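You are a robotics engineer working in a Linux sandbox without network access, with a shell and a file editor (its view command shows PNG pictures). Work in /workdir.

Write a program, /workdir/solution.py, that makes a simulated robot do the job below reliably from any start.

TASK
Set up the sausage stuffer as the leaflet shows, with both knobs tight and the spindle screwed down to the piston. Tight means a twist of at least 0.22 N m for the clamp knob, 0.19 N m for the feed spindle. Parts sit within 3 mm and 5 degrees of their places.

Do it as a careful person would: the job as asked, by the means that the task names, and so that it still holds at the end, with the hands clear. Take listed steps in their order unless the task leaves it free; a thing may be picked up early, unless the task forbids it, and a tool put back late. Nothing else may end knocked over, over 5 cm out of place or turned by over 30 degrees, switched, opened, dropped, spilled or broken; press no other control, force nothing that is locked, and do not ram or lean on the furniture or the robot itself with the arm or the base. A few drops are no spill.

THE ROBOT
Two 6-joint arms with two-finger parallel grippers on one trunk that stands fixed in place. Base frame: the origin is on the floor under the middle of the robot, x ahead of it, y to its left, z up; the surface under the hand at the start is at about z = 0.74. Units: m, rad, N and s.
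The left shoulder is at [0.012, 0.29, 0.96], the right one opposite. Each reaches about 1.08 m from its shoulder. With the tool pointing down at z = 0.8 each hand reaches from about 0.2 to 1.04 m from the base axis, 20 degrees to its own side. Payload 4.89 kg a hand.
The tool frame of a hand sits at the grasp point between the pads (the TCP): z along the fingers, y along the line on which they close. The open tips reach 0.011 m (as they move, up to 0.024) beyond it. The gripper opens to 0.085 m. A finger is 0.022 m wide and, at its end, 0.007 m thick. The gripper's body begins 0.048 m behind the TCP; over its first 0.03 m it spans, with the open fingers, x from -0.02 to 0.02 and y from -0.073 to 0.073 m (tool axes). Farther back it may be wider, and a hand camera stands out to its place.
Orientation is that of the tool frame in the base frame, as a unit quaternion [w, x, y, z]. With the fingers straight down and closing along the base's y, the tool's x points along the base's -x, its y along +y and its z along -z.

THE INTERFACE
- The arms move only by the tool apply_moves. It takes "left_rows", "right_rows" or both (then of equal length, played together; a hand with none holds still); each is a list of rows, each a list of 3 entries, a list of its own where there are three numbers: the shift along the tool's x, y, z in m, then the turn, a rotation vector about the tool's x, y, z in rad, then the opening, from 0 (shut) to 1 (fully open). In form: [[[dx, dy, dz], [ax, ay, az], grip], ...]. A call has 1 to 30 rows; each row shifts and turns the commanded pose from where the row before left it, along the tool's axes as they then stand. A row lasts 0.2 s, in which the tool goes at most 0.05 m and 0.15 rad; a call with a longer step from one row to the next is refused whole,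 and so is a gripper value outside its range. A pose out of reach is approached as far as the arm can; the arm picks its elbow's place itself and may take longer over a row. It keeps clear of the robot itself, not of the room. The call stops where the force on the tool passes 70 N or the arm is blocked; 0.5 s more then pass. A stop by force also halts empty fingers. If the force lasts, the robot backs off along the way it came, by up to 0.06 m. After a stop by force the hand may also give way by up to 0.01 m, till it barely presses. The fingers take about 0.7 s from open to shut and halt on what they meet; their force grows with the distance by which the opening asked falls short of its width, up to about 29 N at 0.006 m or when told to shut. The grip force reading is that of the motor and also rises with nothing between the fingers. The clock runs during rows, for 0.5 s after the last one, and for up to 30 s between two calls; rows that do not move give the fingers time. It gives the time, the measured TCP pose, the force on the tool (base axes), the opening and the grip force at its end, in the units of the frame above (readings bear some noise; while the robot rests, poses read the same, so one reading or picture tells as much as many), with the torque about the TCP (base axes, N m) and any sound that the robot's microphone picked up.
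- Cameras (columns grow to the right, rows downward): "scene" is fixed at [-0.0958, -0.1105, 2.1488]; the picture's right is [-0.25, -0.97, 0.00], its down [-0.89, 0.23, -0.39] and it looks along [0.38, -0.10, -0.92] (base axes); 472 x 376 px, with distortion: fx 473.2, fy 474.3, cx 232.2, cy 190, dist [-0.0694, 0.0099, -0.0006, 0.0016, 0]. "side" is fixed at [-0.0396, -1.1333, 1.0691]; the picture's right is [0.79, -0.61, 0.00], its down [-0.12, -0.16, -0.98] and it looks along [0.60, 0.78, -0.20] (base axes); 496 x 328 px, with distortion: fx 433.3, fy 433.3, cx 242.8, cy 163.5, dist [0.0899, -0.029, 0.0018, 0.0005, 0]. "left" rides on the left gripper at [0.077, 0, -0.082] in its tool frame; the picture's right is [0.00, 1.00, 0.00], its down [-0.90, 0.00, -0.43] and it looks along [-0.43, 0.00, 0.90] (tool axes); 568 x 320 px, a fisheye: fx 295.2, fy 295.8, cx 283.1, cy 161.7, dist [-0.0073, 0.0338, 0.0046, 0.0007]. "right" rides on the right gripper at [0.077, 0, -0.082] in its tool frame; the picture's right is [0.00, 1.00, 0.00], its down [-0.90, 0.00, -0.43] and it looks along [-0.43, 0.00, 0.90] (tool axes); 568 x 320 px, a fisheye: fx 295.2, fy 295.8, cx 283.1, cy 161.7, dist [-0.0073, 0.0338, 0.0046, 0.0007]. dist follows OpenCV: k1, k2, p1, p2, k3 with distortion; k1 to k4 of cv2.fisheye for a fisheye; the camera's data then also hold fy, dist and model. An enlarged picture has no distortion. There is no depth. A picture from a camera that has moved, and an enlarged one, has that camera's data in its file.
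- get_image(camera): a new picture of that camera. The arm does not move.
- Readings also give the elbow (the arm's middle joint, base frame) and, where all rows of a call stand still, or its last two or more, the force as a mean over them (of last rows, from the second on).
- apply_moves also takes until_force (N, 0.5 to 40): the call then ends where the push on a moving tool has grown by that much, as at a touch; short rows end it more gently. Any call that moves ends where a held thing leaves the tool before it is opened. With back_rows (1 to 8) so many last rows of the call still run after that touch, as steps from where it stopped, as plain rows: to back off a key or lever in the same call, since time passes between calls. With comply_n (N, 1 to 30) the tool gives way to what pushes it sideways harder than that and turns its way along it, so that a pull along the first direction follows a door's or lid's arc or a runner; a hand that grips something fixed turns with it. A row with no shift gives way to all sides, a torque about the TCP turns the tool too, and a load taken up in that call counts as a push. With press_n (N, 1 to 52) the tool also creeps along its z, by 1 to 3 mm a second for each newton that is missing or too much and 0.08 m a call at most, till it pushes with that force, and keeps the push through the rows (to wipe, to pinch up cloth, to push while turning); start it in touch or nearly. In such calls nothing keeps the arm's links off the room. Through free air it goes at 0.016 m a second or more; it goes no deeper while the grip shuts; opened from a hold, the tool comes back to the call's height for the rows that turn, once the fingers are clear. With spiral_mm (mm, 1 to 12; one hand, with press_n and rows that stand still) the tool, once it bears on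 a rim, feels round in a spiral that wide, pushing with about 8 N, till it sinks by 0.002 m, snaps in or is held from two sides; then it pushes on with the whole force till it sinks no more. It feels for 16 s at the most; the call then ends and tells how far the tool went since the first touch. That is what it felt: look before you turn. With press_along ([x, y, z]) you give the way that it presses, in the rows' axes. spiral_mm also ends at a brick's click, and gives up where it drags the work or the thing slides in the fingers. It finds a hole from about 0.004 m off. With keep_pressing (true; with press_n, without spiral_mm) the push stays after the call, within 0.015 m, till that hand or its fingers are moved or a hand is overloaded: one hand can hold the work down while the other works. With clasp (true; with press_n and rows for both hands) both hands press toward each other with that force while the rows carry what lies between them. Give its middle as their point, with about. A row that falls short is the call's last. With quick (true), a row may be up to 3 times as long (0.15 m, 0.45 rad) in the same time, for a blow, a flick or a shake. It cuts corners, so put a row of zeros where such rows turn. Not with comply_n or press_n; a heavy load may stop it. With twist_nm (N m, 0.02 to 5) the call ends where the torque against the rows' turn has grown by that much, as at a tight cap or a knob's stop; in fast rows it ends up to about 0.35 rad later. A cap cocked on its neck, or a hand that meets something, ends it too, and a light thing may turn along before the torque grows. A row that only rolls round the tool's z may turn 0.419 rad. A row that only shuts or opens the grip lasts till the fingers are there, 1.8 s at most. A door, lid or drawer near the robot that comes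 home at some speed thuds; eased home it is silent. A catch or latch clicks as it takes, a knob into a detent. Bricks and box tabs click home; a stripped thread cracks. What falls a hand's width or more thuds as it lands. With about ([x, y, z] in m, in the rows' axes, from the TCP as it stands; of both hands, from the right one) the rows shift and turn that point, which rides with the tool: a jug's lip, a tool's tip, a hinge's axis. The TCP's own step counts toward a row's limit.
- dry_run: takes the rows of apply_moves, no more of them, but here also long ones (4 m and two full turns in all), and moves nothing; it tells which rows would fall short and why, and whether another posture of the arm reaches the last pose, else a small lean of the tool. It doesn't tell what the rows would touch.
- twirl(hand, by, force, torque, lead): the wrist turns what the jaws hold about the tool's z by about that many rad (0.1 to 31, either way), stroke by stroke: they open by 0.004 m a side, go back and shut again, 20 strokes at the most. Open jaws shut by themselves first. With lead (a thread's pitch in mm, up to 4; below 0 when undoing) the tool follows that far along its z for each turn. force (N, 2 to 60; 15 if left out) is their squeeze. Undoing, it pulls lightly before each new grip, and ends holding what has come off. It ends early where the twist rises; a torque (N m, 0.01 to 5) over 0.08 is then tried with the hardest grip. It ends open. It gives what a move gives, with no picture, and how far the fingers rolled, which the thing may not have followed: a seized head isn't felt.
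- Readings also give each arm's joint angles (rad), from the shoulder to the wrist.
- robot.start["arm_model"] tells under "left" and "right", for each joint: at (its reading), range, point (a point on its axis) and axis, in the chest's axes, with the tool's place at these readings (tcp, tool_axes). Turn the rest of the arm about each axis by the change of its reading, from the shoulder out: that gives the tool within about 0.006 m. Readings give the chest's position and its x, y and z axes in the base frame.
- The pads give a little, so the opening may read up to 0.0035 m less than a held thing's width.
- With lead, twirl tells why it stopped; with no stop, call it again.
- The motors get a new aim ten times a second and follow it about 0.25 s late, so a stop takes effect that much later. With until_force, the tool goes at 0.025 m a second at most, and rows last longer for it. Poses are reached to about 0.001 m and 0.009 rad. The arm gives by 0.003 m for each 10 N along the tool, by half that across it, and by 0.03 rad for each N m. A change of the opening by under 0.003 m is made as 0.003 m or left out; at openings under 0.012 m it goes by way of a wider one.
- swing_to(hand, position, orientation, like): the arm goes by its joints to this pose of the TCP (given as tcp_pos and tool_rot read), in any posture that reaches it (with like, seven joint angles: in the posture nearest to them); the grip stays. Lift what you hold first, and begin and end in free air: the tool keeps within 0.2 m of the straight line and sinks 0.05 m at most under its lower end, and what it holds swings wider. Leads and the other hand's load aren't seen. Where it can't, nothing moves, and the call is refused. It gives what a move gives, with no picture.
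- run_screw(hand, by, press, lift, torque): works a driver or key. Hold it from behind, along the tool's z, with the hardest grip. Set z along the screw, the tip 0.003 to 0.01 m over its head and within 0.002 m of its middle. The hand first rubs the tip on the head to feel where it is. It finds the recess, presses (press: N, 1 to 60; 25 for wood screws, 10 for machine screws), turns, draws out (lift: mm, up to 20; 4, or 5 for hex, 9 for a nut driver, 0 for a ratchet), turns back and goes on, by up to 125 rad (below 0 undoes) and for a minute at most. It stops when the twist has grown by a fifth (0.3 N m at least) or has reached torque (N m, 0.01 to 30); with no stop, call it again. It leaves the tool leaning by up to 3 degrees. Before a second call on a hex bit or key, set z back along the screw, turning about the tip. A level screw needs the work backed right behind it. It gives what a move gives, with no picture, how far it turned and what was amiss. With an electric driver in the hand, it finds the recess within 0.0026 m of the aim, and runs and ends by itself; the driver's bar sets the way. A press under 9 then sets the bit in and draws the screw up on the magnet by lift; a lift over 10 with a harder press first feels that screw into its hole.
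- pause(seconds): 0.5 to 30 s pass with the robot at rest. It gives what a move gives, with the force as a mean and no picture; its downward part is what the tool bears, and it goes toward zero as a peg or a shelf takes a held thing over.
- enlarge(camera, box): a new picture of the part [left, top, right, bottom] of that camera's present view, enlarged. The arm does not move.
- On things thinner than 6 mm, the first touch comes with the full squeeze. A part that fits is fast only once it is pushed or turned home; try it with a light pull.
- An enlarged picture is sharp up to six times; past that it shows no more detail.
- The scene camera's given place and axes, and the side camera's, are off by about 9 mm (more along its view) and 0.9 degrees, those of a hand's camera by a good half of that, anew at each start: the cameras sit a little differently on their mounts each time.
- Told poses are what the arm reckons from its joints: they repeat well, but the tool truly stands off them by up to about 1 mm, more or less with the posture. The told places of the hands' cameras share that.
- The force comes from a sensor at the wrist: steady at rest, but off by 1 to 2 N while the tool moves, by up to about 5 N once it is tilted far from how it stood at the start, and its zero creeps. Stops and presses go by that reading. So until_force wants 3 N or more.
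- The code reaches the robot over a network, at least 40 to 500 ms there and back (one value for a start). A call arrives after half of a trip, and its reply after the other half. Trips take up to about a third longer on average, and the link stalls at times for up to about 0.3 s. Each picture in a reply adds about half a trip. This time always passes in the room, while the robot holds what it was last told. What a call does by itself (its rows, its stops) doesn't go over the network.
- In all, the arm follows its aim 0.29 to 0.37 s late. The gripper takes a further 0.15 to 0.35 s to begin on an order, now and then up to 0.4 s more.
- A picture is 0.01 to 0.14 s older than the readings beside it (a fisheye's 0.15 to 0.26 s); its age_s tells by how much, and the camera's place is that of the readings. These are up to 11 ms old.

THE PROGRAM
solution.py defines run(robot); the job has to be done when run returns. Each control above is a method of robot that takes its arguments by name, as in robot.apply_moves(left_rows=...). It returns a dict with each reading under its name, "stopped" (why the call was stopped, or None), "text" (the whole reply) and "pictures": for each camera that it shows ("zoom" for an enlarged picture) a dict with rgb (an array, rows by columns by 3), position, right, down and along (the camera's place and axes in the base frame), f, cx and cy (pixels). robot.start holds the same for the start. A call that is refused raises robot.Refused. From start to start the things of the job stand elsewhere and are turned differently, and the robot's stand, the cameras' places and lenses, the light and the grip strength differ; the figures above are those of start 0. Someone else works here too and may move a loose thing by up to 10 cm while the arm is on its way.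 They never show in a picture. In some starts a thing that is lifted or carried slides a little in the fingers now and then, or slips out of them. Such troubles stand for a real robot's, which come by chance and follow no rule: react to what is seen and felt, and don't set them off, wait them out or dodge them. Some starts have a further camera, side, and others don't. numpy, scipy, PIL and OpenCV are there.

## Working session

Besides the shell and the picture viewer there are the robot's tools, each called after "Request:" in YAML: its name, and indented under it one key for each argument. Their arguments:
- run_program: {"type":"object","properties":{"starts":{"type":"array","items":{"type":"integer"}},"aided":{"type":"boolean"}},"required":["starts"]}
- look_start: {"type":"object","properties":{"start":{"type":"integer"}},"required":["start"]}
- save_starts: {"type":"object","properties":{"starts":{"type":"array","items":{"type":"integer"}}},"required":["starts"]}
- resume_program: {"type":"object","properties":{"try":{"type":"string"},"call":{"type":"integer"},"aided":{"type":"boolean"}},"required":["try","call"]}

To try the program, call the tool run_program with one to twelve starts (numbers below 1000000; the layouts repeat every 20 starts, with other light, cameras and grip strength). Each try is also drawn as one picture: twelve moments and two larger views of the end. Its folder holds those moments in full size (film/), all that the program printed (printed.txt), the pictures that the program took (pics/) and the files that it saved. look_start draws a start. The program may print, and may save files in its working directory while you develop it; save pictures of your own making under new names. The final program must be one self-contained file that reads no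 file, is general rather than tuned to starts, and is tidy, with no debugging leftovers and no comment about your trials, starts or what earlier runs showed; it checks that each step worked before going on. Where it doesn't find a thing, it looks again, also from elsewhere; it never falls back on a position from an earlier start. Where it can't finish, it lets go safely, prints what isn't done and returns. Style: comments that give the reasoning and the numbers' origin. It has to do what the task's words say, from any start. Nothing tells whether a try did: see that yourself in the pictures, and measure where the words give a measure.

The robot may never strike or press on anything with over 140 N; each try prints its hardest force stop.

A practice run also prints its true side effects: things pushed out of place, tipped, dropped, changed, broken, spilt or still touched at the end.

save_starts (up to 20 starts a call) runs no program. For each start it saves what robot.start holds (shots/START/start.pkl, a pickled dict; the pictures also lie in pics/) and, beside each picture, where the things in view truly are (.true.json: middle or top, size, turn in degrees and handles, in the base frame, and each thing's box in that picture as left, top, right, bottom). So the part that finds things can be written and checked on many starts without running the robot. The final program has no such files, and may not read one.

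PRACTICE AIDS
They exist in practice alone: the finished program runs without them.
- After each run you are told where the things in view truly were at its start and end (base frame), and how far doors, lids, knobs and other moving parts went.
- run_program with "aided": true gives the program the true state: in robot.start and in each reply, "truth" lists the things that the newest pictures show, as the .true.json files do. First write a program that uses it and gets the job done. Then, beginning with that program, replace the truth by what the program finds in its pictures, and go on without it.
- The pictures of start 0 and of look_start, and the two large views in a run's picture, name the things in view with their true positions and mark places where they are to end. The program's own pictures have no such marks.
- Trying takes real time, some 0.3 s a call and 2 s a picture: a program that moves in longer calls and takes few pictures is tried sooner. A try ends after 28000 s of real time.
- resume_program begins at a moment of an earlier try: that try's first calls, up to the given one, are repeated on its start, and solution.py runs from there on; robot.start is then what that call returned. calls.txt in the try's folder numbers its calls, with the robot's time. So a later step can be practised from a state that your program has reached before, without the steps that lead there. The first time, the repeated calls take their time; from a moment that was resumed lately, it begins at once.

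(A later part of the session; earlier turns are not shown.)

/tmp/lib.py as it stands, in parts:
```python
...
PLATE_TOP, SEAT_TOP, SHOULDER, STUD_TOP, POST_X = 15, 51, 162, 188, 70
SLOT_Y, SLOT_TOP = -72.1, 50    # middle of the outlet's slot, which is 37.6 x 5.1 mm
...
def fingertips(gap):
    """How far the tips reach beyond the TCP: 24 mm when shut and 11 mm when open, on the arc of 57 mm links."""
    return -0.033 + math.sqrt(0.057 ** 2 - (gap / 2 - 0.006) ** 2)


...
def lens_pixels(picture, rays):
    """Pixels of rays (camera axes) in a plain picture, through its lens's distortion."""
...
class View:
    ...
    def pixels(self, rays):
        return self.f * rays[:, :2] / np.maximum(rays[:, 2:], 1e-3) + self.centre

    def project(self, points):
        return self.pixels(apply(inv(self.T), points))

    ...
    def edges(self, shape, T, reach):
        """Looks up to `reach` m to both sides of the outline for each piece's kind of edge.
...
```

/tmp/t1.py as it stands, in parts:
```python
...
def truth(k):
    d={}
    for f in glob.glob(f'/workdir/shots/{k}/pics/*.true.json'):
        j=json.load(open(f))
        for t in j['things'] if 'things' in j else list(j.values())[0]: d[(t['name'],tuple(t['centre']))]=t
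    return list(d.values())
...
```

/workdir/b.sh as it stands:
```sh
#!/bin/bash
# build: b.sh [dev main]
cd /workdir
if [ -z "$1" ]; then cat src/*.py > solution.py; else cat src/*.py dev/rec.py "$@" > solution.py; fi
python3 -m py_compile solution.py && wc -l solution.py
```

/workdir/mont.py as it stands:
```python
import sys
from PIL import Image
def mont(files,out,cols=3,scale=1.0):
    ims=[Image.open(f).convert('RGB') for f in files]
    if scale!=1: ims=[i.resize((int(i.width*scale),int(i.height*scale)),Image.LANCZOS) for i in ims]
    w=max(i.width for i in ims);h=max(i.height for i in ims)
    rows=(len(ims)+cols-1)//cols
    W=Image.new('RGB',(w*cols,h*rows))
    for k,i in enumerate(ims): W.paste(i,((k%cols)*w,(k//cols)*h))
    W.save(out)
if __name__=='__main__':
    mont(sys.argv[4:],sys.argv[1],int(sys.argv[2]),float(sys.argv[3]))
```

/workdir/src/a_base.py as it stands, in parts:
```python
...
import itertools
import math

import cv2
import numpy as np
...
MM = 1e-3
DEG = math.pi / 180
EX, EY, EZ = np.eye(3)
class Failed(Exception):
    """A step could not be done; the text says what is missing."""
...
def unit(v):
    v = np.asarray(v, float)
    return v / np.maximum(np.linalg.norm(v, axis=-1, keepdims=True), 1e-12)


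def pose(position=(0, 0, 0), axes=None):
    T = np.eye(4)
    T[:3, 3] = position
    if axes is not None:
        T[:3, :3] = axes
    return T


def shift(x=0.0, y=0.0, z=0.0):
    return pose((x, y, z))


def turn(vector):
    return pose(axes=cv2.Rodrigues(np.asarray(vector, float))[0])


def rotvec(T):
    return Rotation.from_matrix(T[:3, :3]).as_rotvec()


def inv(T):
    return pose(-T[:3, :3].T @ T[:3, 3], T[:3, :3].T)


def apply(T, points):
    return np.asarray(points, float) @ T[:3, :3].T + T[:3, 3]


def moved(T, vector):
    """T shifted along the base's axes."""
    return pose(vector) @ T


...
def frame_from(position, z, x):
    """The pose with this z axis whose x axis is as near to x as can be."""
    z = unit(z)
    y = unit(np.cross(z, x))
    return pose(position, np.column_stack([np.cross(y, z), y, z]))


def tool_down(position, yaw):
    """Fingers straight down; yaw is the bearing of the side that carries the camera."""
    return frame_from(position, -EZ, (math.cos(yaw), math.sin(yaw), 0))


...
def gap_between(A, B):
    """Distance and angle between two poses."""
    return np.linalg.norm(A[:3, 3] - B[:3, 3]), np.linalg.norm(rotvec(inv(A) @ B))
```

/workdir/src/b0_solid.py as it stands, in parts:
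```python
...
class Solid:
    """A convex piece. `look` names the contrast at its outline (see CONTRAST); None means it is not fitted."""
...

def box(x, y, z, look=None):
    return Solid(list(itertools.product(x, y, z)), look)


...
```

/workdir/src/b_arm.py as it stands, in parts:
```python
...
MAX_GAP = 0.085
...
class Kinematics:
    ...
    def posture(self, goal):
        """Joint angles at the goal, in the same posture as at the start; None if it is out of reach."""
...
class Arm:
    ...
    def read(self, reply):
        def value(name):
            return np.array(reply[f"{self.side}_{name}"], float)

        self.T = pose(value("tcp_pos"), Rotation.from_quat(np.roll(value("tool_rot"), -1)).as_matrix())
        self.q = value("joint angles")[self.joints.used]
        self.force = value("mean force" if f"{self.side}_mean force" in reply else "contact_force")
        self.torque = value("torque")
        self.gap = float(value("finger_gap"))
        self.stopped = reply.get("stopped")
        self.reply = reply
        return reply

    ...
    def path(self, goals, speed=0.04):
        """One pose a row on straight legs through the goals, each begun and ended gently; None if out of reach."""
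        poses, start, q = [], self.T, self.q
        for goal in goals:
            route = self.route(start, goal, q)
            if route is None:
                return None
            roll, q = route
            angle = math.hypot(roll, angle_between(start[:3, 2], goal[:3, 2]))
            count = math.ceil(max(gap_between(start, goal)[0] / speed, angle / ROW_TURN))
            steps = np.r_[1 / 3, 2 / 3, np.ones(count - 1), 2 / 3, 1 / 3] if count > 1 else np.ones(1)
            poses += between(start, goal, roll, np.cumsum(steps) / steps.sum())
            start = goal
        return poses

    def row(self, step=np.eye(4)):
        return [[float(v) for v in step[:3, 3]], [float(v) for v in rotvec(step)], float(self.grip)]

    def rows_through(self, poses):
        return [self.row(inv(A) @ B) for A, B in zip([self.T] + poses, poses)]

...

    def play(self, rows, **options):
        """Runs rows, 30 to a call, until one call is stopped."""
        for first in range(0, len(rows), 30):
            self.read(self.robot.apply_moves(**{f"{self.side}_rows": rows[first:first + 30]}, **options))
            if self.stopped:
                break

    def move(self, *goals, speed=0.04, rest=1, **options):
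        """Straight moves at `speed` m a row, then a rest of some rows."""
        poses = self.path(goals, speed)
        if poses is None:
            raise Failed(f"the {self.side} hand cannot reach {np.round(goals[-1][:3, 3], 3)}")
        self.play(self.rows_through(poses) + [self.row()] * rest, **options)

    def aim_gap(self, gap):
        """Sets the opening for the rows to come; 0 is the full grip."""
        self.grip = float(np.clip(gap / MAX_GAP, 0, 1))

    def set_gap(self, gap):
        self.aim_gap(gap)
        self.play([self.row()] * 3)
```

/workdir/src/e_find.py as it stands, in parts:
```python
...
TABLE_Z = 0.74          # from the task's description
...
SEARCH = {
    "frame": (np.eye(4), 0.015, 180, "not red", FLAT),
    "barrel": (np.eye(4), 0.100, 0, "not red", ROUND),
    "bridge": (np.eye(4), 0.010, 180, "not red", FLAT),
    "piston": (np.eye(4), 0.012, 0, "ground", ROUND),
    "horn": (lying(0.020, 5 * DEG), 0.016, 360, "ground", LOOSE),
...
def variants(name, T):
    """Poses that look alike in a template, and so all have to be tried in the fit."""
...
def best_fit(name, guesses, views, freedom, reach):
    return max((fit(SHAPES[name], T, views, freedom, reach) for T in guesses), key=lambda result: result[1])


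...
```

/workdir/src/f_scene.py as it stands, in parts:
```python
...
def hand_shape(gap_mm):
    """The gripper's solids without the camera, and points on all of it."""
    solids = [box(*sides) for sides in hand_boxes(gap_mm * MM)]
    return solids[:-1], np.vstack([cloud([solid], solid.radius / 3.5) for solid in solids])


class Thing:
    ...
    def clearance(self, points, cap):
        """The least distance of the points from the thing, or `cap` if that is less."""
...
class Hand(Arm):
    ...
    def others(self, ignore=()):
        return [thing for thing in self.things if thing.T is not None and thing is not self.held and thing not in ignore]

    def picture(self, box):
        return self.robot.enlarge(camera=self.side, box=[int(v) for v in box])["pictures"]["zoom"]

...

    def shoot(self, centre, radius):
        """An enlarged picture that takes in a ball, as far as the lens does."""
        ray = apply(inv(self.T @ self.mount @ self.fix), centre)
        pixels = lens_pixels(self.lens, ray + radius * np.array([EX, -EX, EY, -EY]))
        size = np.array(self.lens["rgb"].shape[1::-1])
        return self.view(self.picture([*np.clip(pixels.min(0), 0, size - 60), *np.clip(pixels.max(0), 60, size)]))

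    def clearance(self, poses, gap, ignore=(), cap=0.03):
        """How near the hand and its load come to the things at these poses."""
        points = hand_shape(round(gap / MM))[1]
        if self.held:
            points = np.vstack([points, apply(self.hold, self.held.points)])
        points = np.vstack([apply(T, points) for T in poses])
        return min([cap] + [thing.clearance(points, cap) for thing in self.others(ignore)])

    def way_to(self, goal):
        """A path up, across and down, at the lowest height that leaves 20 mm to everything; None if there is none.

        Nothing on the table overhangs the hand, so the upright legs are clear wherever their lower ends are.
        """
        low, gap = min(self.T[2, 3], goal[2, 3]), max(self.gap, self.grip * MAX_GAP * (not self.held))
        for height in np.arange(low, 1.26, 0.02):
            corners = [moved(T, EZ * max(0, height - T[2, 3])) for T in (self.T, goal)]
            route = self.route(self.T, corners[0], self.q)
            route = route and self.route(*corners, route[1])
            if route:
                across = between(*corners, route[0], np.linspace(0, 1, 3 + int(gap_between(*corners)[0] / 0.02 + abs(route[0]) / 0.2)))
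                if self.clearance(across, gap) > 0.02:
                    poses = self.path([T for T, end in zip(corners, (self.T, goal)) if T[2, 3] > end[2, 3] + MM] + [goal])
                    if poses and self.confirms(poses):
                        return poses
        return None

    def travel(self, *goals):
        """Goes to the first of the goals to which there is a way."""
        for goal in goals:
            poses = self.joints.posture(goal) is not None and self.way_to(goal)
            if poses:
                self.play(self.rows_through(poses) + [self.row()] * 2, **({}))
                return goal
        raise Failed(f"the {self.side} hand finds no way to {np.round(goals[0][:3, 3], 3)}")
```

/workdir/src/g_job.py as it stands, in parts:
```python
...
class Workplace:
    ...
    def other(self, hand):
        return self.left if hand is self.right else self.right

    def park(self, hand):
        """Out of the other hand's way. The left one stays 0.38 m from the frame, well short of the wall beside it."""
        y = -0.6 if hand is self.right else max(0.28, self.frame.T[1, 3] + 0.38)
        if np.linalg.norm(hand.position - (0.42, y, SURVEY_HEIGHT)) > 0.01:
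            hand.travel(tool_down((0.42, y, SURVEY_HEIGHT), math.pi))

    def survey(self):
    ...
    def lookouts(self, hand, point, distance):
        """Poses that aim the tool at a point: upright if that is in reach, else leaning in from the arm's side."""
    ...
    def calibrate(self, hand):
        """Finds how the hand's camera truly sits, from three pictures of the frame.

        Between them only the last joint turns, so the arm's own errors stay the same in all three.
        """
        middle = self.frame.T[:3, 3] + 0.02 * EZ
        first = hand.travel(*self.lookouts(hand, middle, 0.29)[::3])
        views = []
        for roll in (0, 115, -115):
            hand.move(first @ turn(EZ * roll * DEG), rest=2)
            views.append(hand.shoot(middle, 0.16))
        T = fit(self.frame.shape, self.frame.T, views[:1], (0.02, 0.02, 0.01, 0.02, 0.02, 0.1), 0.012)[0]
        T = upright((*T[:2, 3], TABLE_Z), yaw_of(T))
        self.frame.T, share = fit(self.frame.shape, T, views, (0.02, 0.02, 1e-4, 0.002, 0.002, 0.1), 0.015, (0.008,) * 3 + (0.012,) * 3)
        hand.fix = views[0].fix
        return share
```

```bash
cd /workdir && python3 - <<'E'
s=open('src/f_scene.py').read()
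s=s.replace('''    def clearance(self, poses, gap, ignore=(), cap=0.03):
        """How near the hand and its load come to the things at these poses."""
        points = hand_shape(round(gap / MM))[1]
        if self.held:''','''    def clearance(self, poses, gap, ignore=(), cap=0.03, loaded=False):
        """How near the hand, and its load if `loaded`, comes to the things at these poses."""
        points = hand_shape(round(gap / MM))[1]
        if loaded and self.held:''')
s=s.replace("self.clearance(across, gap) > 0.02","self.clearance(across, gap, loaded=True) > 0.02").replace(", **({}))",")")
s=s.replace('''    def picture(self, box):''','''    def hiders(self, wanted):
        """What may stand between the camera and the wanted thing."""
        shapes = [(thing.shape, thing.T) for thing in self.others([wanted])
                  if np.linalg.norm(thing.middle - self.position) < thing.radius + 0.15]
        return shapes + ([(self.held.shape, self.T @ self.hold)] if self.held not in (None, wanted) else [])

    def picture(self, box):''')
s=s.replace('''    def shoot(self, centre, radius):
        """An enlarged picture that takes in a ball, as far as the lens does."""''','''    def shoot(self, centre, radius, wanted=None):
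        """An enlarged picture that takes in a ball, as far as the lens does."""''')
s=s.replace('''        return self.view(self.picture([*np.clip(pixels.min(0), 0, size - 60), *np.clip(pixels.max(0), 60, size)]))''','''        view = self.view(self.picture([*np.clip(pixels.min(0), 0, size - 60), *np.clip(pixels.max(0), 60, size)]))
        view.hiders += self.hiders(wanted) if wanted else []
        return view''')
s=s.replace("lens_pixels(self.lens, ray + radius * np.array([EX, -EX, EY, -EY]))","lens_pixels(self.lens, ray + radius * unit(np.cross(ray, [EX, -EX, EY, -EY])))")
open('src/f_scene.py','w').write(s)
s=open('src/b0_solid.py').read()
s=s.replace('''def box(x''','''def placed(shape, T):
    return [Solid(apply(T, solid.corners) / MM, solid.look) for solid in shape]


def box(x''',1)
open('src/b0_solid.py','w').write(s)
s=open('src/a_base.py').read()
s=s.replace('import math\n','import math\nfrom collections import namedtuple\n')
open('src/a_base.py','w').write(s)
E
cat > src/h_pick.py <<'E'


# ----------------------------------------------------------------------------
# Taking parts up
# ----------------------------------------------------------------------------

# The tool's pose in the part's axes, the part's width there, and how much less this grasp is liked (in mm of room).
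Grasp = namedtuple("Grasp", "local width penalty")
FINGER_ROOM = 0.020     # the fingers come down this much wider than the part


def grasp_at(point, z, x, width, depth, penalty=0.0):
    """Fingers along z whose tips, shut on `width`, reach `depth` past the point (all in mm)."""
    return Grasp(frame_from(np.array(point) * MM + unit(z) * (depth * MM - fingertips(width * MM)), z, x), width * MM, penalty)


def level(degrees):
    return np.array([math.cos(degrees * DEG), math.sin(degrees * DEG), 0])


def grasps(thing):
    if thing.kind == "barrel":
        # Wider than the jaws, so it is pinched by its wall; the tips stay 6 mm above the meat.
        return [grasp_at(41.5 * level(a) + 100 * EZ, -EZ, level(a + side), 3, 22) for a in range(0, 360, 20) for side in (90, -90)]
    if thing.kind == "piston":
        return [grasp_at((0, 0, 32), -EZ, level(a), 26, 14) for a in range(0, 360, 20)]
    if thing.kind == "bridge":
        return [grasp_at((x, 0, 14), -EZ, level(a), 34, 11, abs(x) / 4) for a in (0, 180) for x in (0, -20, 20)]
    if thing.kind == "knob":
        return [grasp_at((0, 0, 20), -EZ, level(a + 22.5), 31.4, 14) for a in range(0, 360, 45)]
    down = -thing.T[2, :3]
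    bearing = math.atan2(down[1], down[0]) / DEG
    if thing.kind == "spindle":
        return [grasp_at((0, 0, z), level(bearing), side * EZ, 12.6, depth, abs(z - 52) / 4 + 7 - depth)
                for z in (52, 44, 36) for side in (1, -1) for depth in (7, 5)]
    # The horn's flange has to stand square in its slot. If the horn lies rolled, the tool leans by that much in
    # all: a share of it now, the rest at the slot.
    square = 90 * round(bearing / 90)
    return [grasp_at((0, 0, z), level(square + share * (bearing - square)), side * EZ, 18, depth,
                     abs(z - 45) / 6 + 8 - depth + abs((share - 0.5) * (bearing - square)) / 4 + 2 * (side > 0))
            for z in (45, 35, 65) for side in (1, -1) for depth in (8, 5) for share in (0, 0.5, 1)]


class Picker(Workplace):
    def placings(self, hand, thing, hold, width, targets):
        """The targets at which the hand can set the part down, held so, and let go: the roomiest first."""
        found = []
        for target in targets:
            T = target @ inv(hold)
            q = hand.joints.posture(T)
            if q is not None and hand.joints.posture(moved(T, 0.06 * EZ)) is not None and T[2, 2] < -0.8:
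                ignore = [thing, self.barrel] if thing is self.piston else [thing]
                room = hand.clearance([T], width + 0.012, ignore, cap=0.012)
                if room > 0.002:
                    found.append((room / MM - abs(q[5]), target))
        return [target for _, target in sorted(found, key=lambda item: -item[0])]

    def choose_grasp(self, hand, thing, suits):
        """The grasp with the most room round the fingers that is in reach and suits what comes next."""
        options = []
        for grasp in grasps(thing):
            T = thing.T @ grasp.local
            q = hand.joints.posture(T)
            if q is not None and hand.joints.posture(T @ shift(z=-0.1)) is not None:
                gap = grasp.width + FINGER_ROOM
                room = hand.clearance([T, T @ shift(z=-0.02)], gap, [thing], cap=0.010)
                lowest = apply(T, hand_shape(round(grasp.width / MM))[1])[:, 2].min() - TABLE_Z
                if min(room, lowest) > 0:
                    options.append((room / MM - grasp.penalty - 0.5 * abs(q[5]), grasp))
        return next((grasp for _, grasp in sorted(options, key=lambda item: -item[0]) if suits(grasp)), None)

    def check(self, hand, thing, reach, earlier=()):
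        """Fits a thing on the table in a new picture. Returns the picture, or None if the thing is not there."""
        view = hand.shoot(thing.middle, thing.radius + 0.025, thing)
        T, share = best_fit(thing.kind, variants(thing.kind, thing.T)[:3] if thing.kind == "knob" else [thing.T],
                            [view, *earlier], SEARCH[thing.kind][4], reach)
        if share < 0.6:
            return None
        thing.T = T
        return view

    def measure_hold(self, hand):
        """Fits the held part in the tool's axes: the pads leave it free only to slide and turn between them."""
        thing = hand.held
        view = hand.shoot(apply(hand.T @ hand.hold, thing.centre), thing.radius + 0.008)
        T, share = fit(placed(thing.shape, hand.hold), hand.T, [view], (0.004, 0.001, 0.004, 0.02, 0.1, 0.02), 0.004)
        if share > 0.5:
            hand.hold = inv(hand.T) @ T @ hand.hold
        return share

    def pick(self, hand, thing, suits):
        self.park(self.other(hand))
        hand.aim_gap(MAX_GAP)
        hand.travel(*self.lookouts(hand, thing.middle, 0.16))
        first = self.check(hand, thing, 0.012)
        grasp = self.choose_grasp(hand, thing, suits)
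        hand.travel(thing.T @ grasp.local @ shift(z=-0.05))
        self.check(hand, thing, 0.003, [first])
        grasp = self.choose_grasp(hand, thing, suits)
        goal = thing.T @ grasp.local
        hand.aim_gap(grasp.width + FINGER_ROOM)
        hand.move(goal @ shift(z=-0.04), rest=4)
        hand.move(goal, speed=0.005, until_force=6)
        hand.set_gap(0)
        hand.held, hand.hold = thing, inv(hand.T) @ thing.T
        hand.move(moved(hand.T, 0.05 * EZ), speed=0.015, rest=2)
        return grasp
E
cat > src/i_place.py <<'E'


# ----------------------------------------------------------------------------
# The job
# ----------------------------------------------------------------------------

def spun(T, count):
    return [T @ turn(EZ * 2 * math.pi * k / count) for k in range(count)]


# Where the parts belong, in the frame's axes, with all their equivalent turns.
MEAT_TOP = 72           # mm above the barrel's foot
SEATS = {
    "horn": spun(frame_from((0, (SLOT_Y + 1.8) * MM, 33 * MM), -EY, EX), 4),
    "barrel": spun(shift(z=SEAT_TOP * MM), 18),
    "piston": spun(shift(z=(SEAT_TOP + MEAT_TOP) * MM), 18),
    "bridge": spun(shift(z=SHOULDER * MM), 2),
}


class Job(Picker):
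    def sight_frame(self, hand):
        view = hand.shoot(self.frame.middle, 0.13, self.frame)
        T, share = fit(self.frame.shape, self.frame.T, [view], (0.004, 0.004, 0.001, 0.002, 0.002, 0.03), 0.004)
        if share > 0.5:
            self.frame.T = T
        return share

    def fetch(self, thing, seats):
        targets = [self.frame.T @ seat for seat in seats]
        for hand in sorted(self.hands, key=lambda h: np.linalg.norm(h.joints.points[0] - thing.middle)):
            def suits(grasp):
                return bool(self.placings(hand, thing, inv(grasp.local), grasp.width, targets))
            if self.choose_grasp(hand, thing, suits):
                return hand, self.pick(hand, thing, suits)

    def bring(self, hand, grasp, seats, rise):
        targets = self.placings(hand, hand.held, hand.hold, grasp.width, [self.frame.T @ seat for seat in seats])
        seat = inv(self.frame.T) @ targets[0]
        hand.travel(moved(targets[0] @ inv(hand.hold), (rise + 0.012) * EZ))
        self.measure_hold(hand)
        self.sight_frame(hand)
        return seat
E
cat > dev/rec.py <<'E'


# ---- development only ----
import pickle as _pk, sys as _sys, time as _time, os as _os
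def fmt(T): return np.round(np.r_[T[:3,3]*1000,rotvec(T)/DEG],2).tolist()
class Rec:
    """Logs all calls to log.txt"""
    def __init__(s, robot, start=None):
        s.r=robot; s.start=start or robot.start; s.Refused=robot.Refused; s.n=0; s.f=open('log.txt','w'); s.truth={}; s.t=0
        s.learn(robot.start)
        global REC; REC=s
    def learn(s,r):
        l=r.get('truth') or []
        for n in {t['name'] for t in l}: s.truth[n]=[t for t in l if t['name']==n]
    def note(s,*a):
        print('   #',*a,file=s.f,flush=True)
    def __getattr__(s,name):
        fn=getattr(s.r,name)
        def call(**k):
            s.n+=1
            d=' '.join(f"{a}={len(b) if a.endswith('rows') and not isinstance(b,int) else (np.round(b,3).tolist() if isinstance(b,(list,float)) else b)}" for a,b in k.items())
            try: r=fn(**k)
            except Exception as e:
                print(s.n,name,d,'REFUSED',e,file=s.f,flush=True); raise
            side='left' if 'left_rows' in k or k.get('hand')=='left' else 'right'
            o=''
            if 't' in r:
                s.t=r['t']
                o=f"t={r['t']} p={r[side+'_tcp_pos']} F={r.get(side+'_mean force',r[side+'_contact_force'])} M={r[side+'_torque']} gap={r[side+'_finger_gap']} g={r[side+'_grasp_force']} q6={r[side+'_joint angles'][-1]}".replace(', ',',')
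            ex=[l for l in r['text'].split('\n') if l and not l.startswith(('left_','right_','t:','chest','left joints allow','right joints allow','every row')) and 'times; it has' not in l]
            if name not in('dry_run','enlarge') or ex: print(s.n,name.replace('apply_moves','mv'),d,o,('STOP '+str(r['stopped'])) if r['stopped'] else '',' | '.join(ex),file=s.f,flush=True)
            s.learn(r)
            return r
        return call
    def true(s,kind):
        return [t for n,l in s.truth.items() if kind in n for t in l]
_fit=fit; _fitn=[0]
def _overlay(view,shape,T,label):
    im=np.clip(view.rgb*([115,135,150] if view.rgb.max()<20 else 1),0,255).astype(np.uint8).copy()
    p,n,o,off,st=view.edges(shape,T,0.001)
    if len(p):
        for q,a,s in zip(view.project(apply(T,p)),off,st):
            cv2.circle(im,tuple(int(round(x*8)) for x in q),8,(0,255,0) if s>8 and abs(a)<2 else (255,0,255),-1,cv2.LINE_AA,3)
    cv2.putText(im,label,(3,18),0,0.6,(255,255,0),2)
    return im
def fit(shape,T,views,*a,**k):
    T2,share=_fit(shape,T,views,*a,**k)
    f=_sys._getframe(1); names=[]
    while f is not None and len(names)<5: names.append(f.f_code.co_name); f=f.f_back
    if 'find' not in names:
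        who=[n for n in names if n not in('<genexpr>','best_fit','<listcomp>')][0]
        REC.note(f'fit {REC.n}',who,round(share,2),'d',fmt(inv(T)@T2))
        _os.makedirs('ov',exist_ok=True)
        cv2.imwrite(f'ov/{REC.n:03d}_{who}.jpg',_overlay(views[0],shape,T2,f'{REC.n} {who} {share:.2f}')[...,::-1])
    return T2,share
def checkpoint(W,name,extra=None):
    r=REC.pause(seconds=0.5)
    for h in W.hands: h.read(r)
    st=dict(n=REC.n,start=REC.start,T=[t.T for t in W.things],extra=extra,
        hands=[dict(fix=h.fix,table_colour=h.table_colour,grip=h.grip,hold=h.hold,held=W.things.index(h.held) if h.held else None) for h in W.hands])
    _pk.dump(st,open(f'ck_{name}.pkl','wb')); REC.note('CHECKPOINT',name,REC.n); print('ck',name,REC.n)
def restore(robot,path):
    st=_pk.load(open(path,'rb')); R=Rec(robot,st['start']); R.n=st['n']; W=Job(R)
    for t,T in zip(W.things,st['T']): t.T=T
    for h,d in zip(W.hands,st['hands']):
        h.__dict__.update(d); h.held=None if d['held'] is None else W.things[d['held']]; h.read(robot.start)
    return W,st['extra']
E
cat > dev/m_t1.py <<'E'

def run(robot):
    R=Rec(robot); W=Job(R)
    W.survey()
    for h in (W.left,W.right):
        W.park(W.other(h)); W.calibrate(h)
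    checkpoint(W,'cal')
    hand,grasp=W.fetch(W.horn,SEATS['horn'])
    R.note('hold',fmt(hand.hold)); W.measure_hold(hand); R.note('hold',fmt(hand.hold))
    seat=W.bring(hand,grasp,SEATS['horn'],0.035)
    hand.move(moved(W.frame.T@seat@inv(hand.hold),0.038*EZ),rest=2)
    W.measure_hold(hand); W.sight_frame(hand)
    checkpoint(W,'horn',(seat,tuple(grasp)))
    goal=W.frame.T@seat@inv(hand.hold); R.note('goal',fmt(goal))
    hand.move(moved(goal,0.036*EZ),rest=2)
    hand.move(moved(goal,0.028*EZ),speed=0.001,until_force=3,rest=0)
    R.pause(seconds=0.5)
    if not hand.stopped:
        hand.move(moved(goal,-0.004*EZ),speed=0.002,until_force=5,rest=0)
        R.pause(seconds=0.5)
    W.measure_hold(hand); R.note('horn in frame',fmt(inv(W.frame.T)@hand.T@hand.hold))
    hand.set_gap(0.032); hand.held=None
    hand.move(moved(hand.T,0.08*EZ),rest=2)
    hand.shoot(W.frame.middle,0.13); R.note(R.true('horn'),R.true('frame'))
E
./b.sh dev/m_t1.py
```

```text
1172 solution.py
```

Request:
run_program:
  starts: [0]
  aided: true

```text
start 0: the program ran to its end; ended at 127 s after 64 calls; force stops 0; side effects: none; picture: runs/008_start0/film.png
truly, at the start (base frame, m): stuffer frame middle [0.484, -0.242, 0.834], turned 177.0 degrees; stuffing horn middle [0.328, -0.534, 0.753], turned -136.0 degrees; filled barrel middle [0.449, -0.044, 0.79], turned -145.0 degrees; piston middle [0.674, -0.023, 0.756], turned 47.0 degrees; bridge middle [0.417, 0.116, 0.747], turned 37.0 degrees; clamp knob middle [0.48, -0.534, 0.75], turned 2.0 degrees; clamp knob middle [0.318, -0.238, 0.75], turned -114.0 degrees; feed spindle middle [0.35, -0.424, 0.766], turned -168.0 degrees; drying board middle [0.436, -0.427, 0.759], turned -97.0 degrees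; leaflet middle [0.74, -0.588, 0.873], turned -92.0 degrees
truly, at the end (base frame, m): stuffer frame middle [0.484, -0.242, 0.834], turned 177.0 degrees; stuffing horn middle [0.479, -0.088, 0.753], turned -152.0 degrees; filled barrel middle [0.448, -0.044, 0.79], turned -145.0 degrees; piston middle [0.674, -0.023, 0.756], turned 47.0 degrees; bridge middle [0.417, 0.116, 0.747], turned 37.0 degrees; clamp knob middle [0.48, -0.534, 0.75], turned 2.0 degrees; clamp knob middle [0.318, -0.238, 0.75], turned -114.0 degrees; feed spindle middle [0.35, -0.424, 0.766], turned -168.0 degrees; drying board middle [0.436, -0.427, 0.759], turned -97.0 degrees
ck cal 37
ck horn 57
```

```bash
cd /workdir && sed -n '/CHECKPOINT cal/,$p' runs/008_start0/log.txt | cut -c1-330; ls runs/008_start0/ov; python3 mont.py /tmp/a.png 4 0.85 $(ls runs/008_start0/ov/*.jpg | tail -8)
```

```text
   # CHECKPOINT cal 37
39 mv right_rows=26 t=93.0 p=[0.3231,-0.5349,0.9129] F=[-0.08,0.56,-0.15] M=[-0.11,0.01,-0.02] gap=0.0853 g=0.1 q6=-0.483  
   # fit 40 check 0.99 d [-1.95, 0.54, -3.38, -0.2, -0.54, -0.9]
42 mv right_rows=8 t=96.0 p=[0.3308,-0.5383,0.8189] F=[-0.16,-0.22,0.02] M=[-0.03,-0.04,-0.02] gap=0.0853 g=0.1 q6=-0.086  
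   # fit 43 check 0.97 d [-0.07, -0.24, -0.04, 0.06, -0.02, 0.09]
44 mv right_rows=5 t=98.3 p=[0.3324,-0.5394,0.8082] F=[-0.08,0.09,0.12] M=[-0.03,0.0,0.01] gap=0.0384 g=0.1 q6=-0.087  
45 mv right_rows=12 until_force=6 t=101.5 p=[0.3347,-0.5424,0.7687] F=[-0.4,0.1,0.3] M=[-0.01,-0.04,0.01] gap=0.0384 g=0.1 q6=-0.086  
46 mv right_rows=3 t=103.5 p=[0.3347,-0.5423,0.7688] F=[-0.32,0.22,0.5] M=[-0.01,-0.02,-0.01] gap=0.0191 g=28.9 q6=-0.086  
47 mv right_rows=9 t=106.1 p=[0.3345,-0.5421,0.8186] F=[-0.75,-0.16,-0.12] M=[0.01,-0.08,-0.03] gap=0.0191 g=28.9 q6=-0.087  
   # hold [-44.5, -0.0, 16.22, -69.47, 69.74, -68.9]
   # fit 48 measure_hold 0.89 d [-1.32, -1.0, -0.19, 0.26, 0.68, 0.46]
   # hold [-45.62, -1.43, 16.56, -69.99, 70.02, -68.05]
50 mv right_rows=30 t=113.6 p=[0.4912,-0.1326,0.8352] F=[0.2,0.9,0.2] M=[-0.12,0.04,0.01] gap=0.0191 g=28.4 q6=1.953  
51 mv right_rows=1 t=114.6 p=[0.4913,-0.1326,0.8353] F=[0.12,0.76,0.29] M=[-0.08,0.0,0.01] gap=0.0191 g=28.5 q6=1.953  
   # fit 52 measure_hold 0.78 d [-0.06, 0.33, -1.38, -0.03, -1.14, -0.05]
   # fit 53 sight_frame 1.0 d [0.22, -1.01, 0.13, 0.0, -0.0, 0.03]
54 mv right_rows=3 t=116.7 p=[0.4904,-0.1324,0.8251] F=[0.84,-0.03,0.38] M=[-0.07,-0.02,-0.07] gap=0.0189 g=29.1 q6=1.95  
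   # fit 55 measure_hold 0.75 d [-0.45, 0.53, 0.95, -0.07, 1.43, 0.13]
   # fit 56 sight_frame 0.99 d [-0.25, -0.32, 0.09, 0.01, -0.0, 0.01]
57 pause seconds=0.5 t=118.5 p=[0.4903,-0.1324,0.825] F=[1.16,-0.07,0.36] M=[-0.05,0.0,-0.08] gap=0.0189 g=28.6 q6=1.95  
   # CHECKPOINT horn 57
   # goal [490.06, -130.82, 788.1, 129.18, 123.4, -1.43]
58 mv right_rows=3 t=119.9 p=[0.4906,-0.13,0.8242] F=[1.37,-0.39,0.64] M=[-0.03,0.04,-0.03] gap=0.0189 g=28.7 q6=1.965  
59 mv right_rows=12 until_force=3 t=121.3 p=[0.4906,-0.1301,0.8237] F=[0.2,0.0,1.2] M=[-0.01,0.03,-0.03] gap=0.0189 g=29.2 q6=1.965 STOP stopped in row 4 (right hand): the force on the tool changed by as much as was asked; the commanded pose now lies on the row's line, as far along as the tool got stopped in row 4 (right hand): 
60 pause seconds=0.5 t=122.4 p=[0.4906,-0.1301,0.8237] F=[-0.03,0.15,0.91] M=[-0.02,0.04,-0.01] gap=0.0189 g=28.6 q6=1.965  
   # fit 61 measure_hold 0.75 d [-0.39, -0.24, 0.03, 0.19, 0.34, -0.09]
   # horn in frame [-0.1, -70.71, 68.11, 89.43, -0.11, -0.21]
62 mv right_rows=3 t=124.5 p=[0.4906,-0.13,0.8237] F=[0.13,-0.4,0.52] M=[0.05,0.08,-0.01] gap=0.0323 g=0.0 q6=1.969  
63 mv right_rows=7 t=126.7 p=[0.4906,-0.1299,0.9037] F=[-0.18,0.06,-0.18] M=[-0.04,0.03,-0.03] gap=0.0323 g=0.0 q6=1.969  
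   # [{'name': 'stuffing horn', 'centre': [0.479, -0.088, 0.753], 'size': [0.036, 0.112, 0.036], 'yaw': -152.0, 'tilt': 90, 'foot_top_z': [0.73, 0.776]}] [{'name': 'stuffer frame', 'centre': [0.484, -0.242, 0.834], 'size': [0.2, 0.16, 0.188], 'yaw': 177.0, 'tilt': 0, 'foot_top_z': [0.74, 0.928]}]
025_calibrate.jpg
036_calibrate.jpg
040_check.jpg
043_check.jpg
048_measure_hold.jpg
052_measure_hold.jpg
053_sight_frame.jpg
055_measure_hold.jpg
056_sight_frame.jpg
061_measure_hold.jpg
```

View /tmp/a.png

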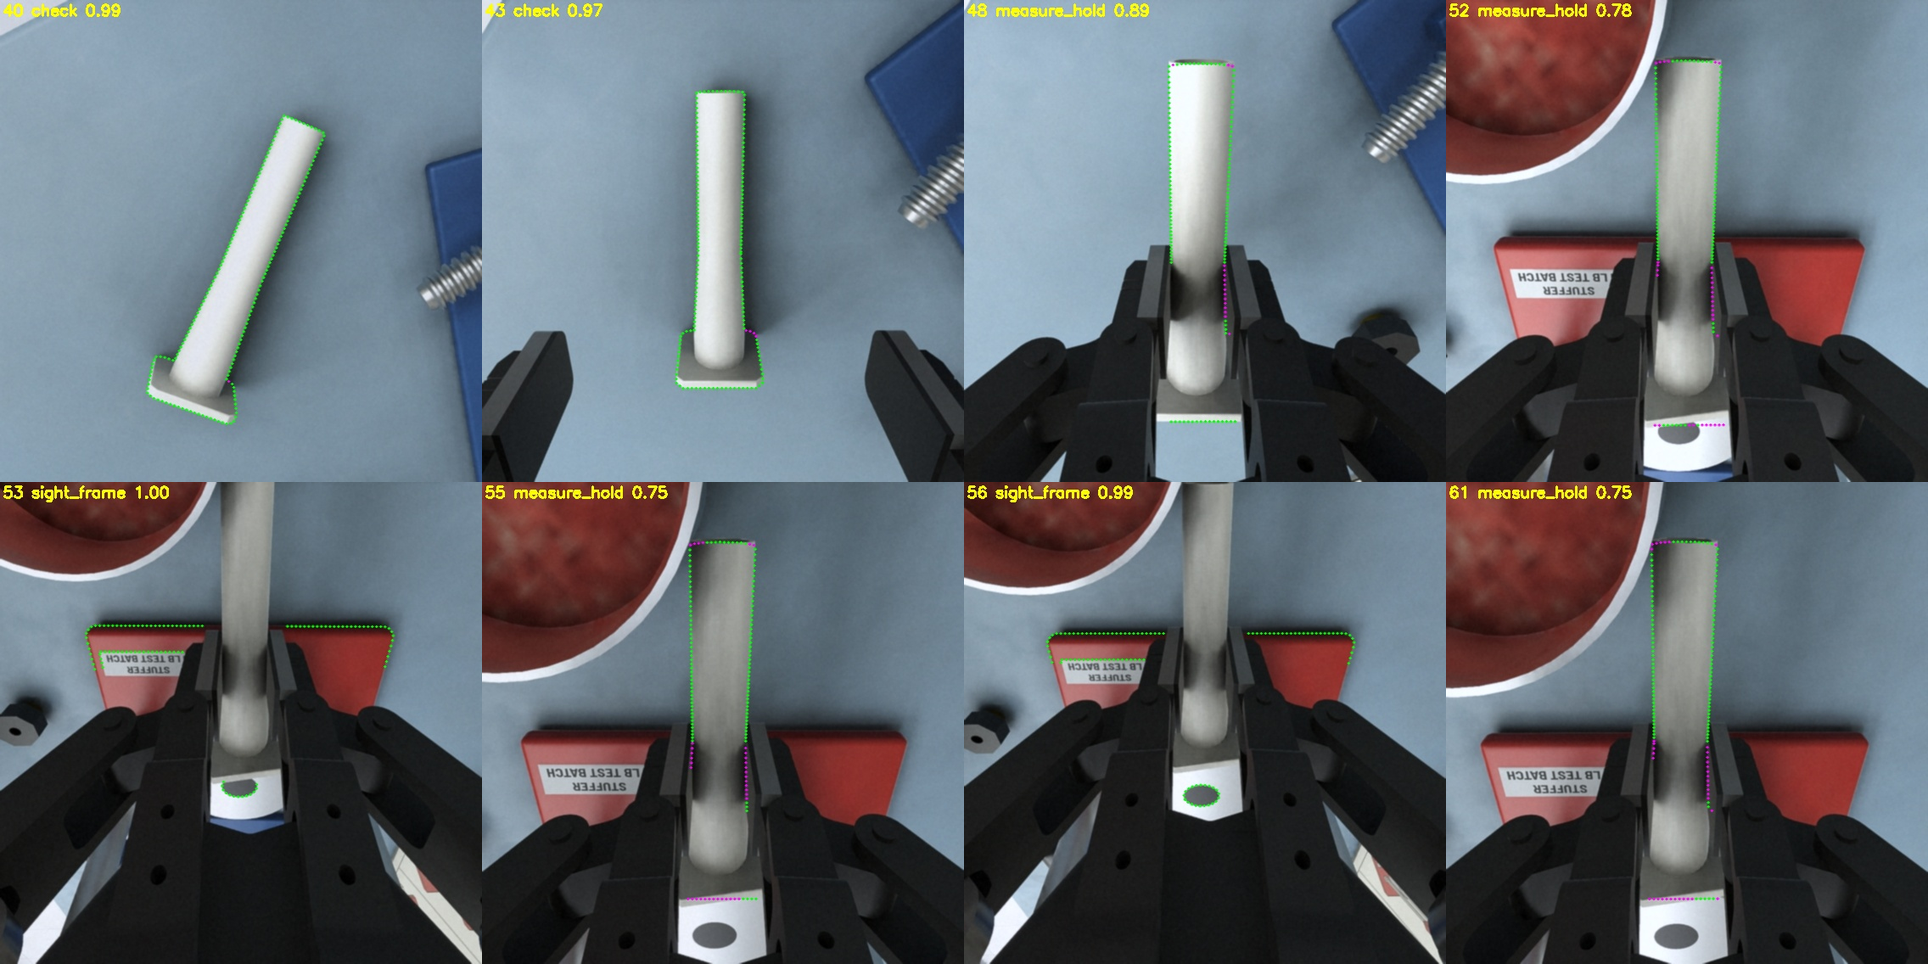

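```bash
cd /workdir && cat > dev/m_t2.py <<'E'

def run(robot):
    W,_=restore(robot,'/workdir/runs/008_start0/ck_cal.pkl'); h=W.right
    h.move(tool_down((0.49,-0.13,0.98),2.0),rest=2)
    C=h.T.copy(); C0=C.copy()
    def step(v,rest=1):
        nonlocal C
        N=moved(C,np.array(v)*MM); h.play([h.row(inv(C)@N)]+[h.row()]*rest); C=N
        REC.note(v,'cmd',np.round((C[:3,3]-C0[:3,3])*1000,2),'meas',np.round((h.position-C0[:3,3])*1000,2),np.round(rotvec(h.T@inv(C0))/DEG,2))
    for v in [(0,0,0)]*2+[(0.3,0,0)]*5+[(-0.3,0,0)]*7+[(0,0.3,0)]*5+[(0,-0.3,0)]*7+[(0,0,-1)]*3+[(0,0,-10),(0,0,-10),(0,0,20),(3,0,0),(-3,0,0),(0,3,0),(0,-3,0)]: step(v)
    step((0,0,0),10); step((0,0,0),10)
E
./b.sh dev/m_t2.py
```

```text
1159 solution.py
```

Request:
resume_program:
  try: "008_start0"
  call: 37
  aided: true

```text
start 0: the program ran to its end; ended at 144 s after 40 calls; force stops 0; side effects: none; picture: runs/009_start0/film.png
truly, at the start (base frame, m): stuffer frame middle [0.484, -0.242, 0.834], turned 177.0 degrees; stuffing horn middle [0.328, -0.534, 0.753], turned -136.0 degrees; filled barrel middle [0.449, -0.044, 0.79], turned -145.0 degrees; piston middle [0.674, -0.023, 0.756], turned 47.0 degrees; bridge middle [0.417, 0.116, 0.747], turned 37.0 degrees; clamp knob middle [0.48, -0.534, 0.75], turned 2.0 degrees; clamp knob middle [0.318, -0.238, 0.75], turned -114.0 degrees; feed spindle middle [0.35, -0.424, 0.766], turned -168.0 degrees; drying board middle [0.436, -0.427, 0.759], turned -97.0 degrees; leaflet middle [0.74, -0.588, 0.873], turned -92.0 degrees
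truly, at the end (base frame, m): stuffer frame middle [0.484, -0.242, 0.834], turned 177.0 degrees; stuffing horn middle [0.328, -0.534, 0.753], turned -136.0 degrees; filled barrel middle [0.449, -0.044, 0.79], turned -145.0 degrees; piston middle [0.674, -0.023, 0.756], turned 47.0 degrees; bridge middle [0.417, 0.116, 0.747], turned 37.0 degrees; clamp knob middle [0.48, -0.534, 0.75], turned 2.0 degrees; clamp knob middle [0.318, -0.238, 0.75], turned -114.0 degrees; feed spindle middle [0.35, -0.424, 0.766], turned -168.0 degrees; drying board middle [0.436, -0.427, 0.759], turned -97.0 degrees
```

```bash
cd /workdir && grep '#' runs/009_start0/log.txt; grep -m1 'STOP' runs/008_start0/log.txt | cut -c150-
```

```text
   # (0, 0, 0) cmd [0. 0. 0.] meas [0. 0. 0.] [-0.1   0.06  0.  ]
   # (0, 0, 0) cmd [0. 0. 0.] meas [0. 0. 0.] [-0.1   0.06  0.  ]
   # (0.3, 0, 0) cmd [0.3 0.  0. ] meas [-0.1  0.  -0.1] [-0.1   0.06  0.  ]
   # (0.3, 0, 0) cmd [0.6 0.  0. ] meas [ 1.4  0.9 -0.2] [-0.1   0.06  0.  ]
   # (0.3, 0, 0) cmd [0.9 0.  0. ] meas [ 1.4  0.9 -0.2] [-0.1   0.06  0.  ]
   # (0.3, 0, 0) cmd [1.2 0.  0. ] meas [ 1.4  0.9 -0.2] [-0.1   0.06  0.  ]
   # (0.3, 0, 0) cmd [1.5 0.  0. ] meas [ 1.4  0.9 -0.2] [-0.1   0.06  0.  ]
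   # (-0.3, 0, 0) cmd [1.2 0.  0. ] meas [ 1.4  0.9 -0.2] [-0.1   0.06  0.  ]
   # (-0.3, 0, 0) cmd [0.9 0.  0. ] meas [ 1.4  0.9 -0.2] [-0.1   0.06  0.  ]
   # (-0.3, 0, 0) cmd [0.6 0.  0. ] meas [ 1.4  0.9 -0.2] [-0.1   0.06  0.  ]
   # (-0.3, 0, 0) cmd [0.3 0.  0. ] meas [-0.1  0.1 -0.2] [0. 0. 0.]
   # (-0.3, 0, 0) cmd [0. 0. 0.] meas [-0.1  0.1 -0.2] [-0.1   0.06  0.  ]
   # (-0.3, 0, 0) cmd [-0.3  0.   0. ] meas [-0.1  0.2 -0.2] [-0.1   0.06  0.  ]
   # (-0.3, 0, 0) cmd [-0.6  0.   0. ] meas [-0.1  0.1 -0.2] [-0.1   0.06  0.  ]
   # (0, 0.3, 0) cmd [-0.6  0.3  0. ] meas [-1.   0.3 -0.1] [-0.1   0.06  0.  ]
   # (0, 0.3, 0) cmd [-0.6  0.6  0. ] meas [-0.6  1.4  0.2] [-0.1   0.06  0.  ]
   # (0, 0.3, 0) cmd [-0.6  0.9  0. ] meas [-0.6  1.4  0.2] [-0.1   0.06  0.  ]
   # (0, 0.3, 0) cmd [-0.6  1.2  0. ] meas [-0.6  1.4  0.2] [-0.1   0.06  0.  ]
   # (0, 0.3, 0) cmd [-0.6  1.5  0. ] meas [-0.6  1.4  0.2] [-0.1   0.06  0.  ]
   # (0, -0.3, 0) cmd [-0.6  1.2  0. ] meas [-0.6  1.4  0.2] [-0.1   0.06  0.  ]
   # (0, -0.3, 0) cmd [-0.6  0.9  0. ] meas [-0.6  1.4  0.2] [-0.1   0.06  0.  ]
   # (0, -0.3, 0) cmd [-0.6  0.6  0. ] meas [-0.6  1.4  0.2] [-0.1   0.06  0.  ]
   # (0, -0.3, 0) cmd [-0.6  0.3  0. ] meas [-0.8  0.1 -0.1] [-0.1   0.06  0.  ]
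   # (0, -0.3, 0) cmd [-0.6  0.   0. ] meas [-0.8  0.2 -0.1] [-0.1   0.06  0.  ]
   # (0, -0.3, 0) cmd [-0.6 -0.3  0. ] meas [-0.8  0.2 -0.1] [-0.1   0.06  0.  ]
   # (0, -0.3, 0) cmd [-0.6 -0.6  0. ] meas [-0.1 -0.8 -0.1] [-0.1   0.06  0.  ]
   # (0, 0, -1) cmd [-0.6 -0.6 -1. ] meas [-0.1 -0.8 -0.9] [-0.1   0.06  0.  ]
   # (0, 0, -1) cmd [-0.6 -0.6 -2. ] meas [-0.3 -0.8 -2. ] [-0.1   0.06  0.  ]
   # (0, 0, -1) cmd [-0.6 -0.6 -3. ] meas [-0.3 -1.1 -2.9] [-0.1   0.06  0.  ]
   # (0, 0, -10) cmd [ -0.6  -0.6 -13. ] meas [ -0.8  -0.4 -12.7] [0. 0. 0.]
   # (0, 0, -10) cmd [ -0.6  -0.6 -23. ] meas [ -0.9  -0.5 -22.5] [-0.1   0.06  0.  ]
   # (0, 0, 20) cmd [-0.6 -0.6 -3. ] meas [-1.  -0.5 -2.9] [0. 0. 0.]
   # (3, 0, 0) cmd [ 2.4 -0.6 -3. ] meas [ 2.5 -0.3 -2.9] [-0.1   0.06  0.  ]
   # (-3, 0, 0) cmd [-0.6 -0.6 -3. ] meas [-0.8 -0.8 -2.9] [-0.1   0.06  0.  ]
   # (0, 3, 0) cmd [-0.6  2.4 -3. ] meas [ 0.2  2.7 -2.8] [-0.1   0.06  0.  ]
   # (0, -3, 0) cmd [-0.6 -0.6 -3. ] meas [-0.6 -0.2 -2.5] [-0.1   0.06  0.  ]
   # (0, 0, 0) cmd [-0.6 -0.6 -3. ] meas [-0.6 -0.2 -2.5] [-0.1   0.06  0.  ]
   # (0, 0, 0) cmd [-0.6 -0.6 -3. ] meas [-0.6 -0.2 -2.5] [-0.1   0.06  0.  ]
ow 4 (right hand): the force on the tool changed by as much as was asked; the commanded pose now lies on the row's line, as far along as the tool got stopped in row 4 (right hand): the force on the tool changed by as much as was asked; the commanded pose now lies on the row's line, as far along as the tool got
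```

```bash
cd /workdir
python3 - <<'E'
s=open('src/b_arm.py').read()
s=s.replace('''        self.stopped = reply.get("stopped")
''','''        self.stopped = reply.get("stopped")
        self.aim = self.T       # the commanded pose, as far as it is known
''')
s=s.replace("poses, start, q = [], self.T, self.q","poses, start, q = [], self.aim, self.q").replace("zip([self.T] + poses, poses)","zip([self.aim] + poses, poses)")
old=s[s.index('    def play('):s.index('    def aim_gap')]
new='''    def play(self, rows, **options):
        """Runs rows, 30 to a call, until one call is stopped."""
        for first in range(0, len(rows), 30):
            before = aim = self.aim
            for step, angle, _ in rows[first:first + 30]:
                aim = aim @ pose(step) @ turn(angle)
            self.read(self.robot.apply_moves(**{f"{self.side}_rows": rows[first:first + 30]}, **options))
            if self.stopped:
                break
            # The joints stick up to 1 mm from their aim. After a short move the sum of the rows therefore tells
            # the commanded pose better than the reading does, which then counts for a third.
            miss = inv(aim) @ self.T
            if gap_between(before, aim)[0] < 0.06 and gap_between(aim, self.T)[0] < 0.002:
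                self.aim = aim @ pose(miss[:3, 3] / 3) @ turn(rotvec(miss) / 3)

    def move(self, *goals, speed=0.04, rest=1, **options):
        """Straight moves at `speed` m a row, then a rest of some rows."""
        poses = self.path(goals, speed)
        if poses is None:
            raise Failed(f"the {self.side} hand cannot reach {np.round(goals[-1][:3, 3], 3)}")
        self.play(self.rows_through(poses) + [self.row()] * rest, **options)

    def settle(self, goal, point, tolerance=0.35 * MM):
        """Moves to the goal, and hops there anew until a point of the tool (its own axes) is right, seen from above."""
        self.move(goal, speed=0.01, rest=2)
        for _ in range(4):
            if np.linalg.norm((apply(self.T, point) - apply(goal, point))[:2]) < tolerance:
                break
            self.move(moved(goal, 0.004 * EZ), goal, speed=0.004, rest=2)

'''
s=s.replace(old,new)
open('src/b_arm.py','w').write(s)

s=open('src/g_job.py').read()
s=s.replace('''        T = fit(self.frame.shape, self.frame.T, views[:1]''','''        hand.travel(*(hand.T @ shift(y=y) for y in sorted((0.1, -0.1), key=lambda y: apply(hand.T, y * EY)[0])))
        views.append(hand.shoot(middle, 0.16))
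        T = fit(self.frame.shape, self.frame.T, views[:1]''')
s=s.replace('''from three pictures of the frame.

        Between them only the last joint turns, so the arm's own errors stay the same in all three.''','''from four pictures of the frame.

        Between the first three only the last joint turns, so the arm's own errors are the same in all of them.
        The fourth, from 0.1 m aside, shows how the camera is turned about that joint's axis.''')
open('src/g_job.py','w').write(s)
s=open('src/h_pick.py').read()
s=s.replace("+ 2 * (side > 0))","+ 12 * (side > 0))")
s=s.replace('''        T, share = fit(placed(thing.shape, hand.hold), hand.T, [view], (0.004, 0.001, 0.004, 0.02, 0.1, 0.02), 0.004)''','''        roll = 0.15 if thing.kind in ("horn", "spindle") else 0.02
        T, share = fit(placed(thing.shape, hand.hold), hand.T, [view], (0.004, 0.002, 0.004, roll, 0.1, 0.02), 0.004)''')
open('src/h_pick.py','w').write(s)
E
cat > dev/m_t2.py <<'E'

def run(robot):
    W,_=restore(robot,'/workdir/runs/008_start0/ck_cal.pkl'); R=REC
    hand,grasp=W.fetch(W.horn,SEATS['horn'])
    R.note('hold',fmt(hand.hold)); W.measure_hold(hand); R.note('hold',fmt(hand.hold))
    seats=SEATS['horn']
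    targets = W.placings(hand, hand.held, hand.hold, grasp.width, [W.frame.T @ seat for seat in seats])
    seat = inv(W.frame.T) @ targets[0]
    for d in ((0,0.02,0.13),(0,-0.025,0.05),(0,0,0.045)):
        hand.travel(W.frame.T@shift(*d)@seat@inv(hand.hold))
        W.measure_hold(hand); W.sight_frame(hand); R.note('hold',fmt(hand.hold),'frame',fmt(W.frame.T))
    checkpoint(W,'horn',(seat,tuple(grasp)))
    goal=W.frame.T@seat@inv(hand.hold); R.note('goal',fmt(goal))
    hand.settle(moved(goal,0.0375*EZ),hand.hold[:3,3])
    hand.shoot(apply(W.frame.T,(0,-0.07,0.05)),0.04)
    hand.move(moved(goal,0.030*EZ),speed=0.0007,until_force=4,rest=0)
    if not hand.stopped:
        hand.move(moved(goal,-0.004*EZ),speed=0.002,until_force=6,rest=0)
    W.measure_hold(hand); R.note('horn in frame',fmt(inv(W.frame.T)@hand.T@hand.hold))
    hand.set_gap(0.032); hand.held=None
    hand.move(moved(hand.T,0.08*EZ),rest=2)
    hand.shoot(W.frame.middle,0.13); R.note(R.true('horn'),R.true('frame'))
E
./b.sh dev/m_t2.py
```

```text
1191 solution.py
```

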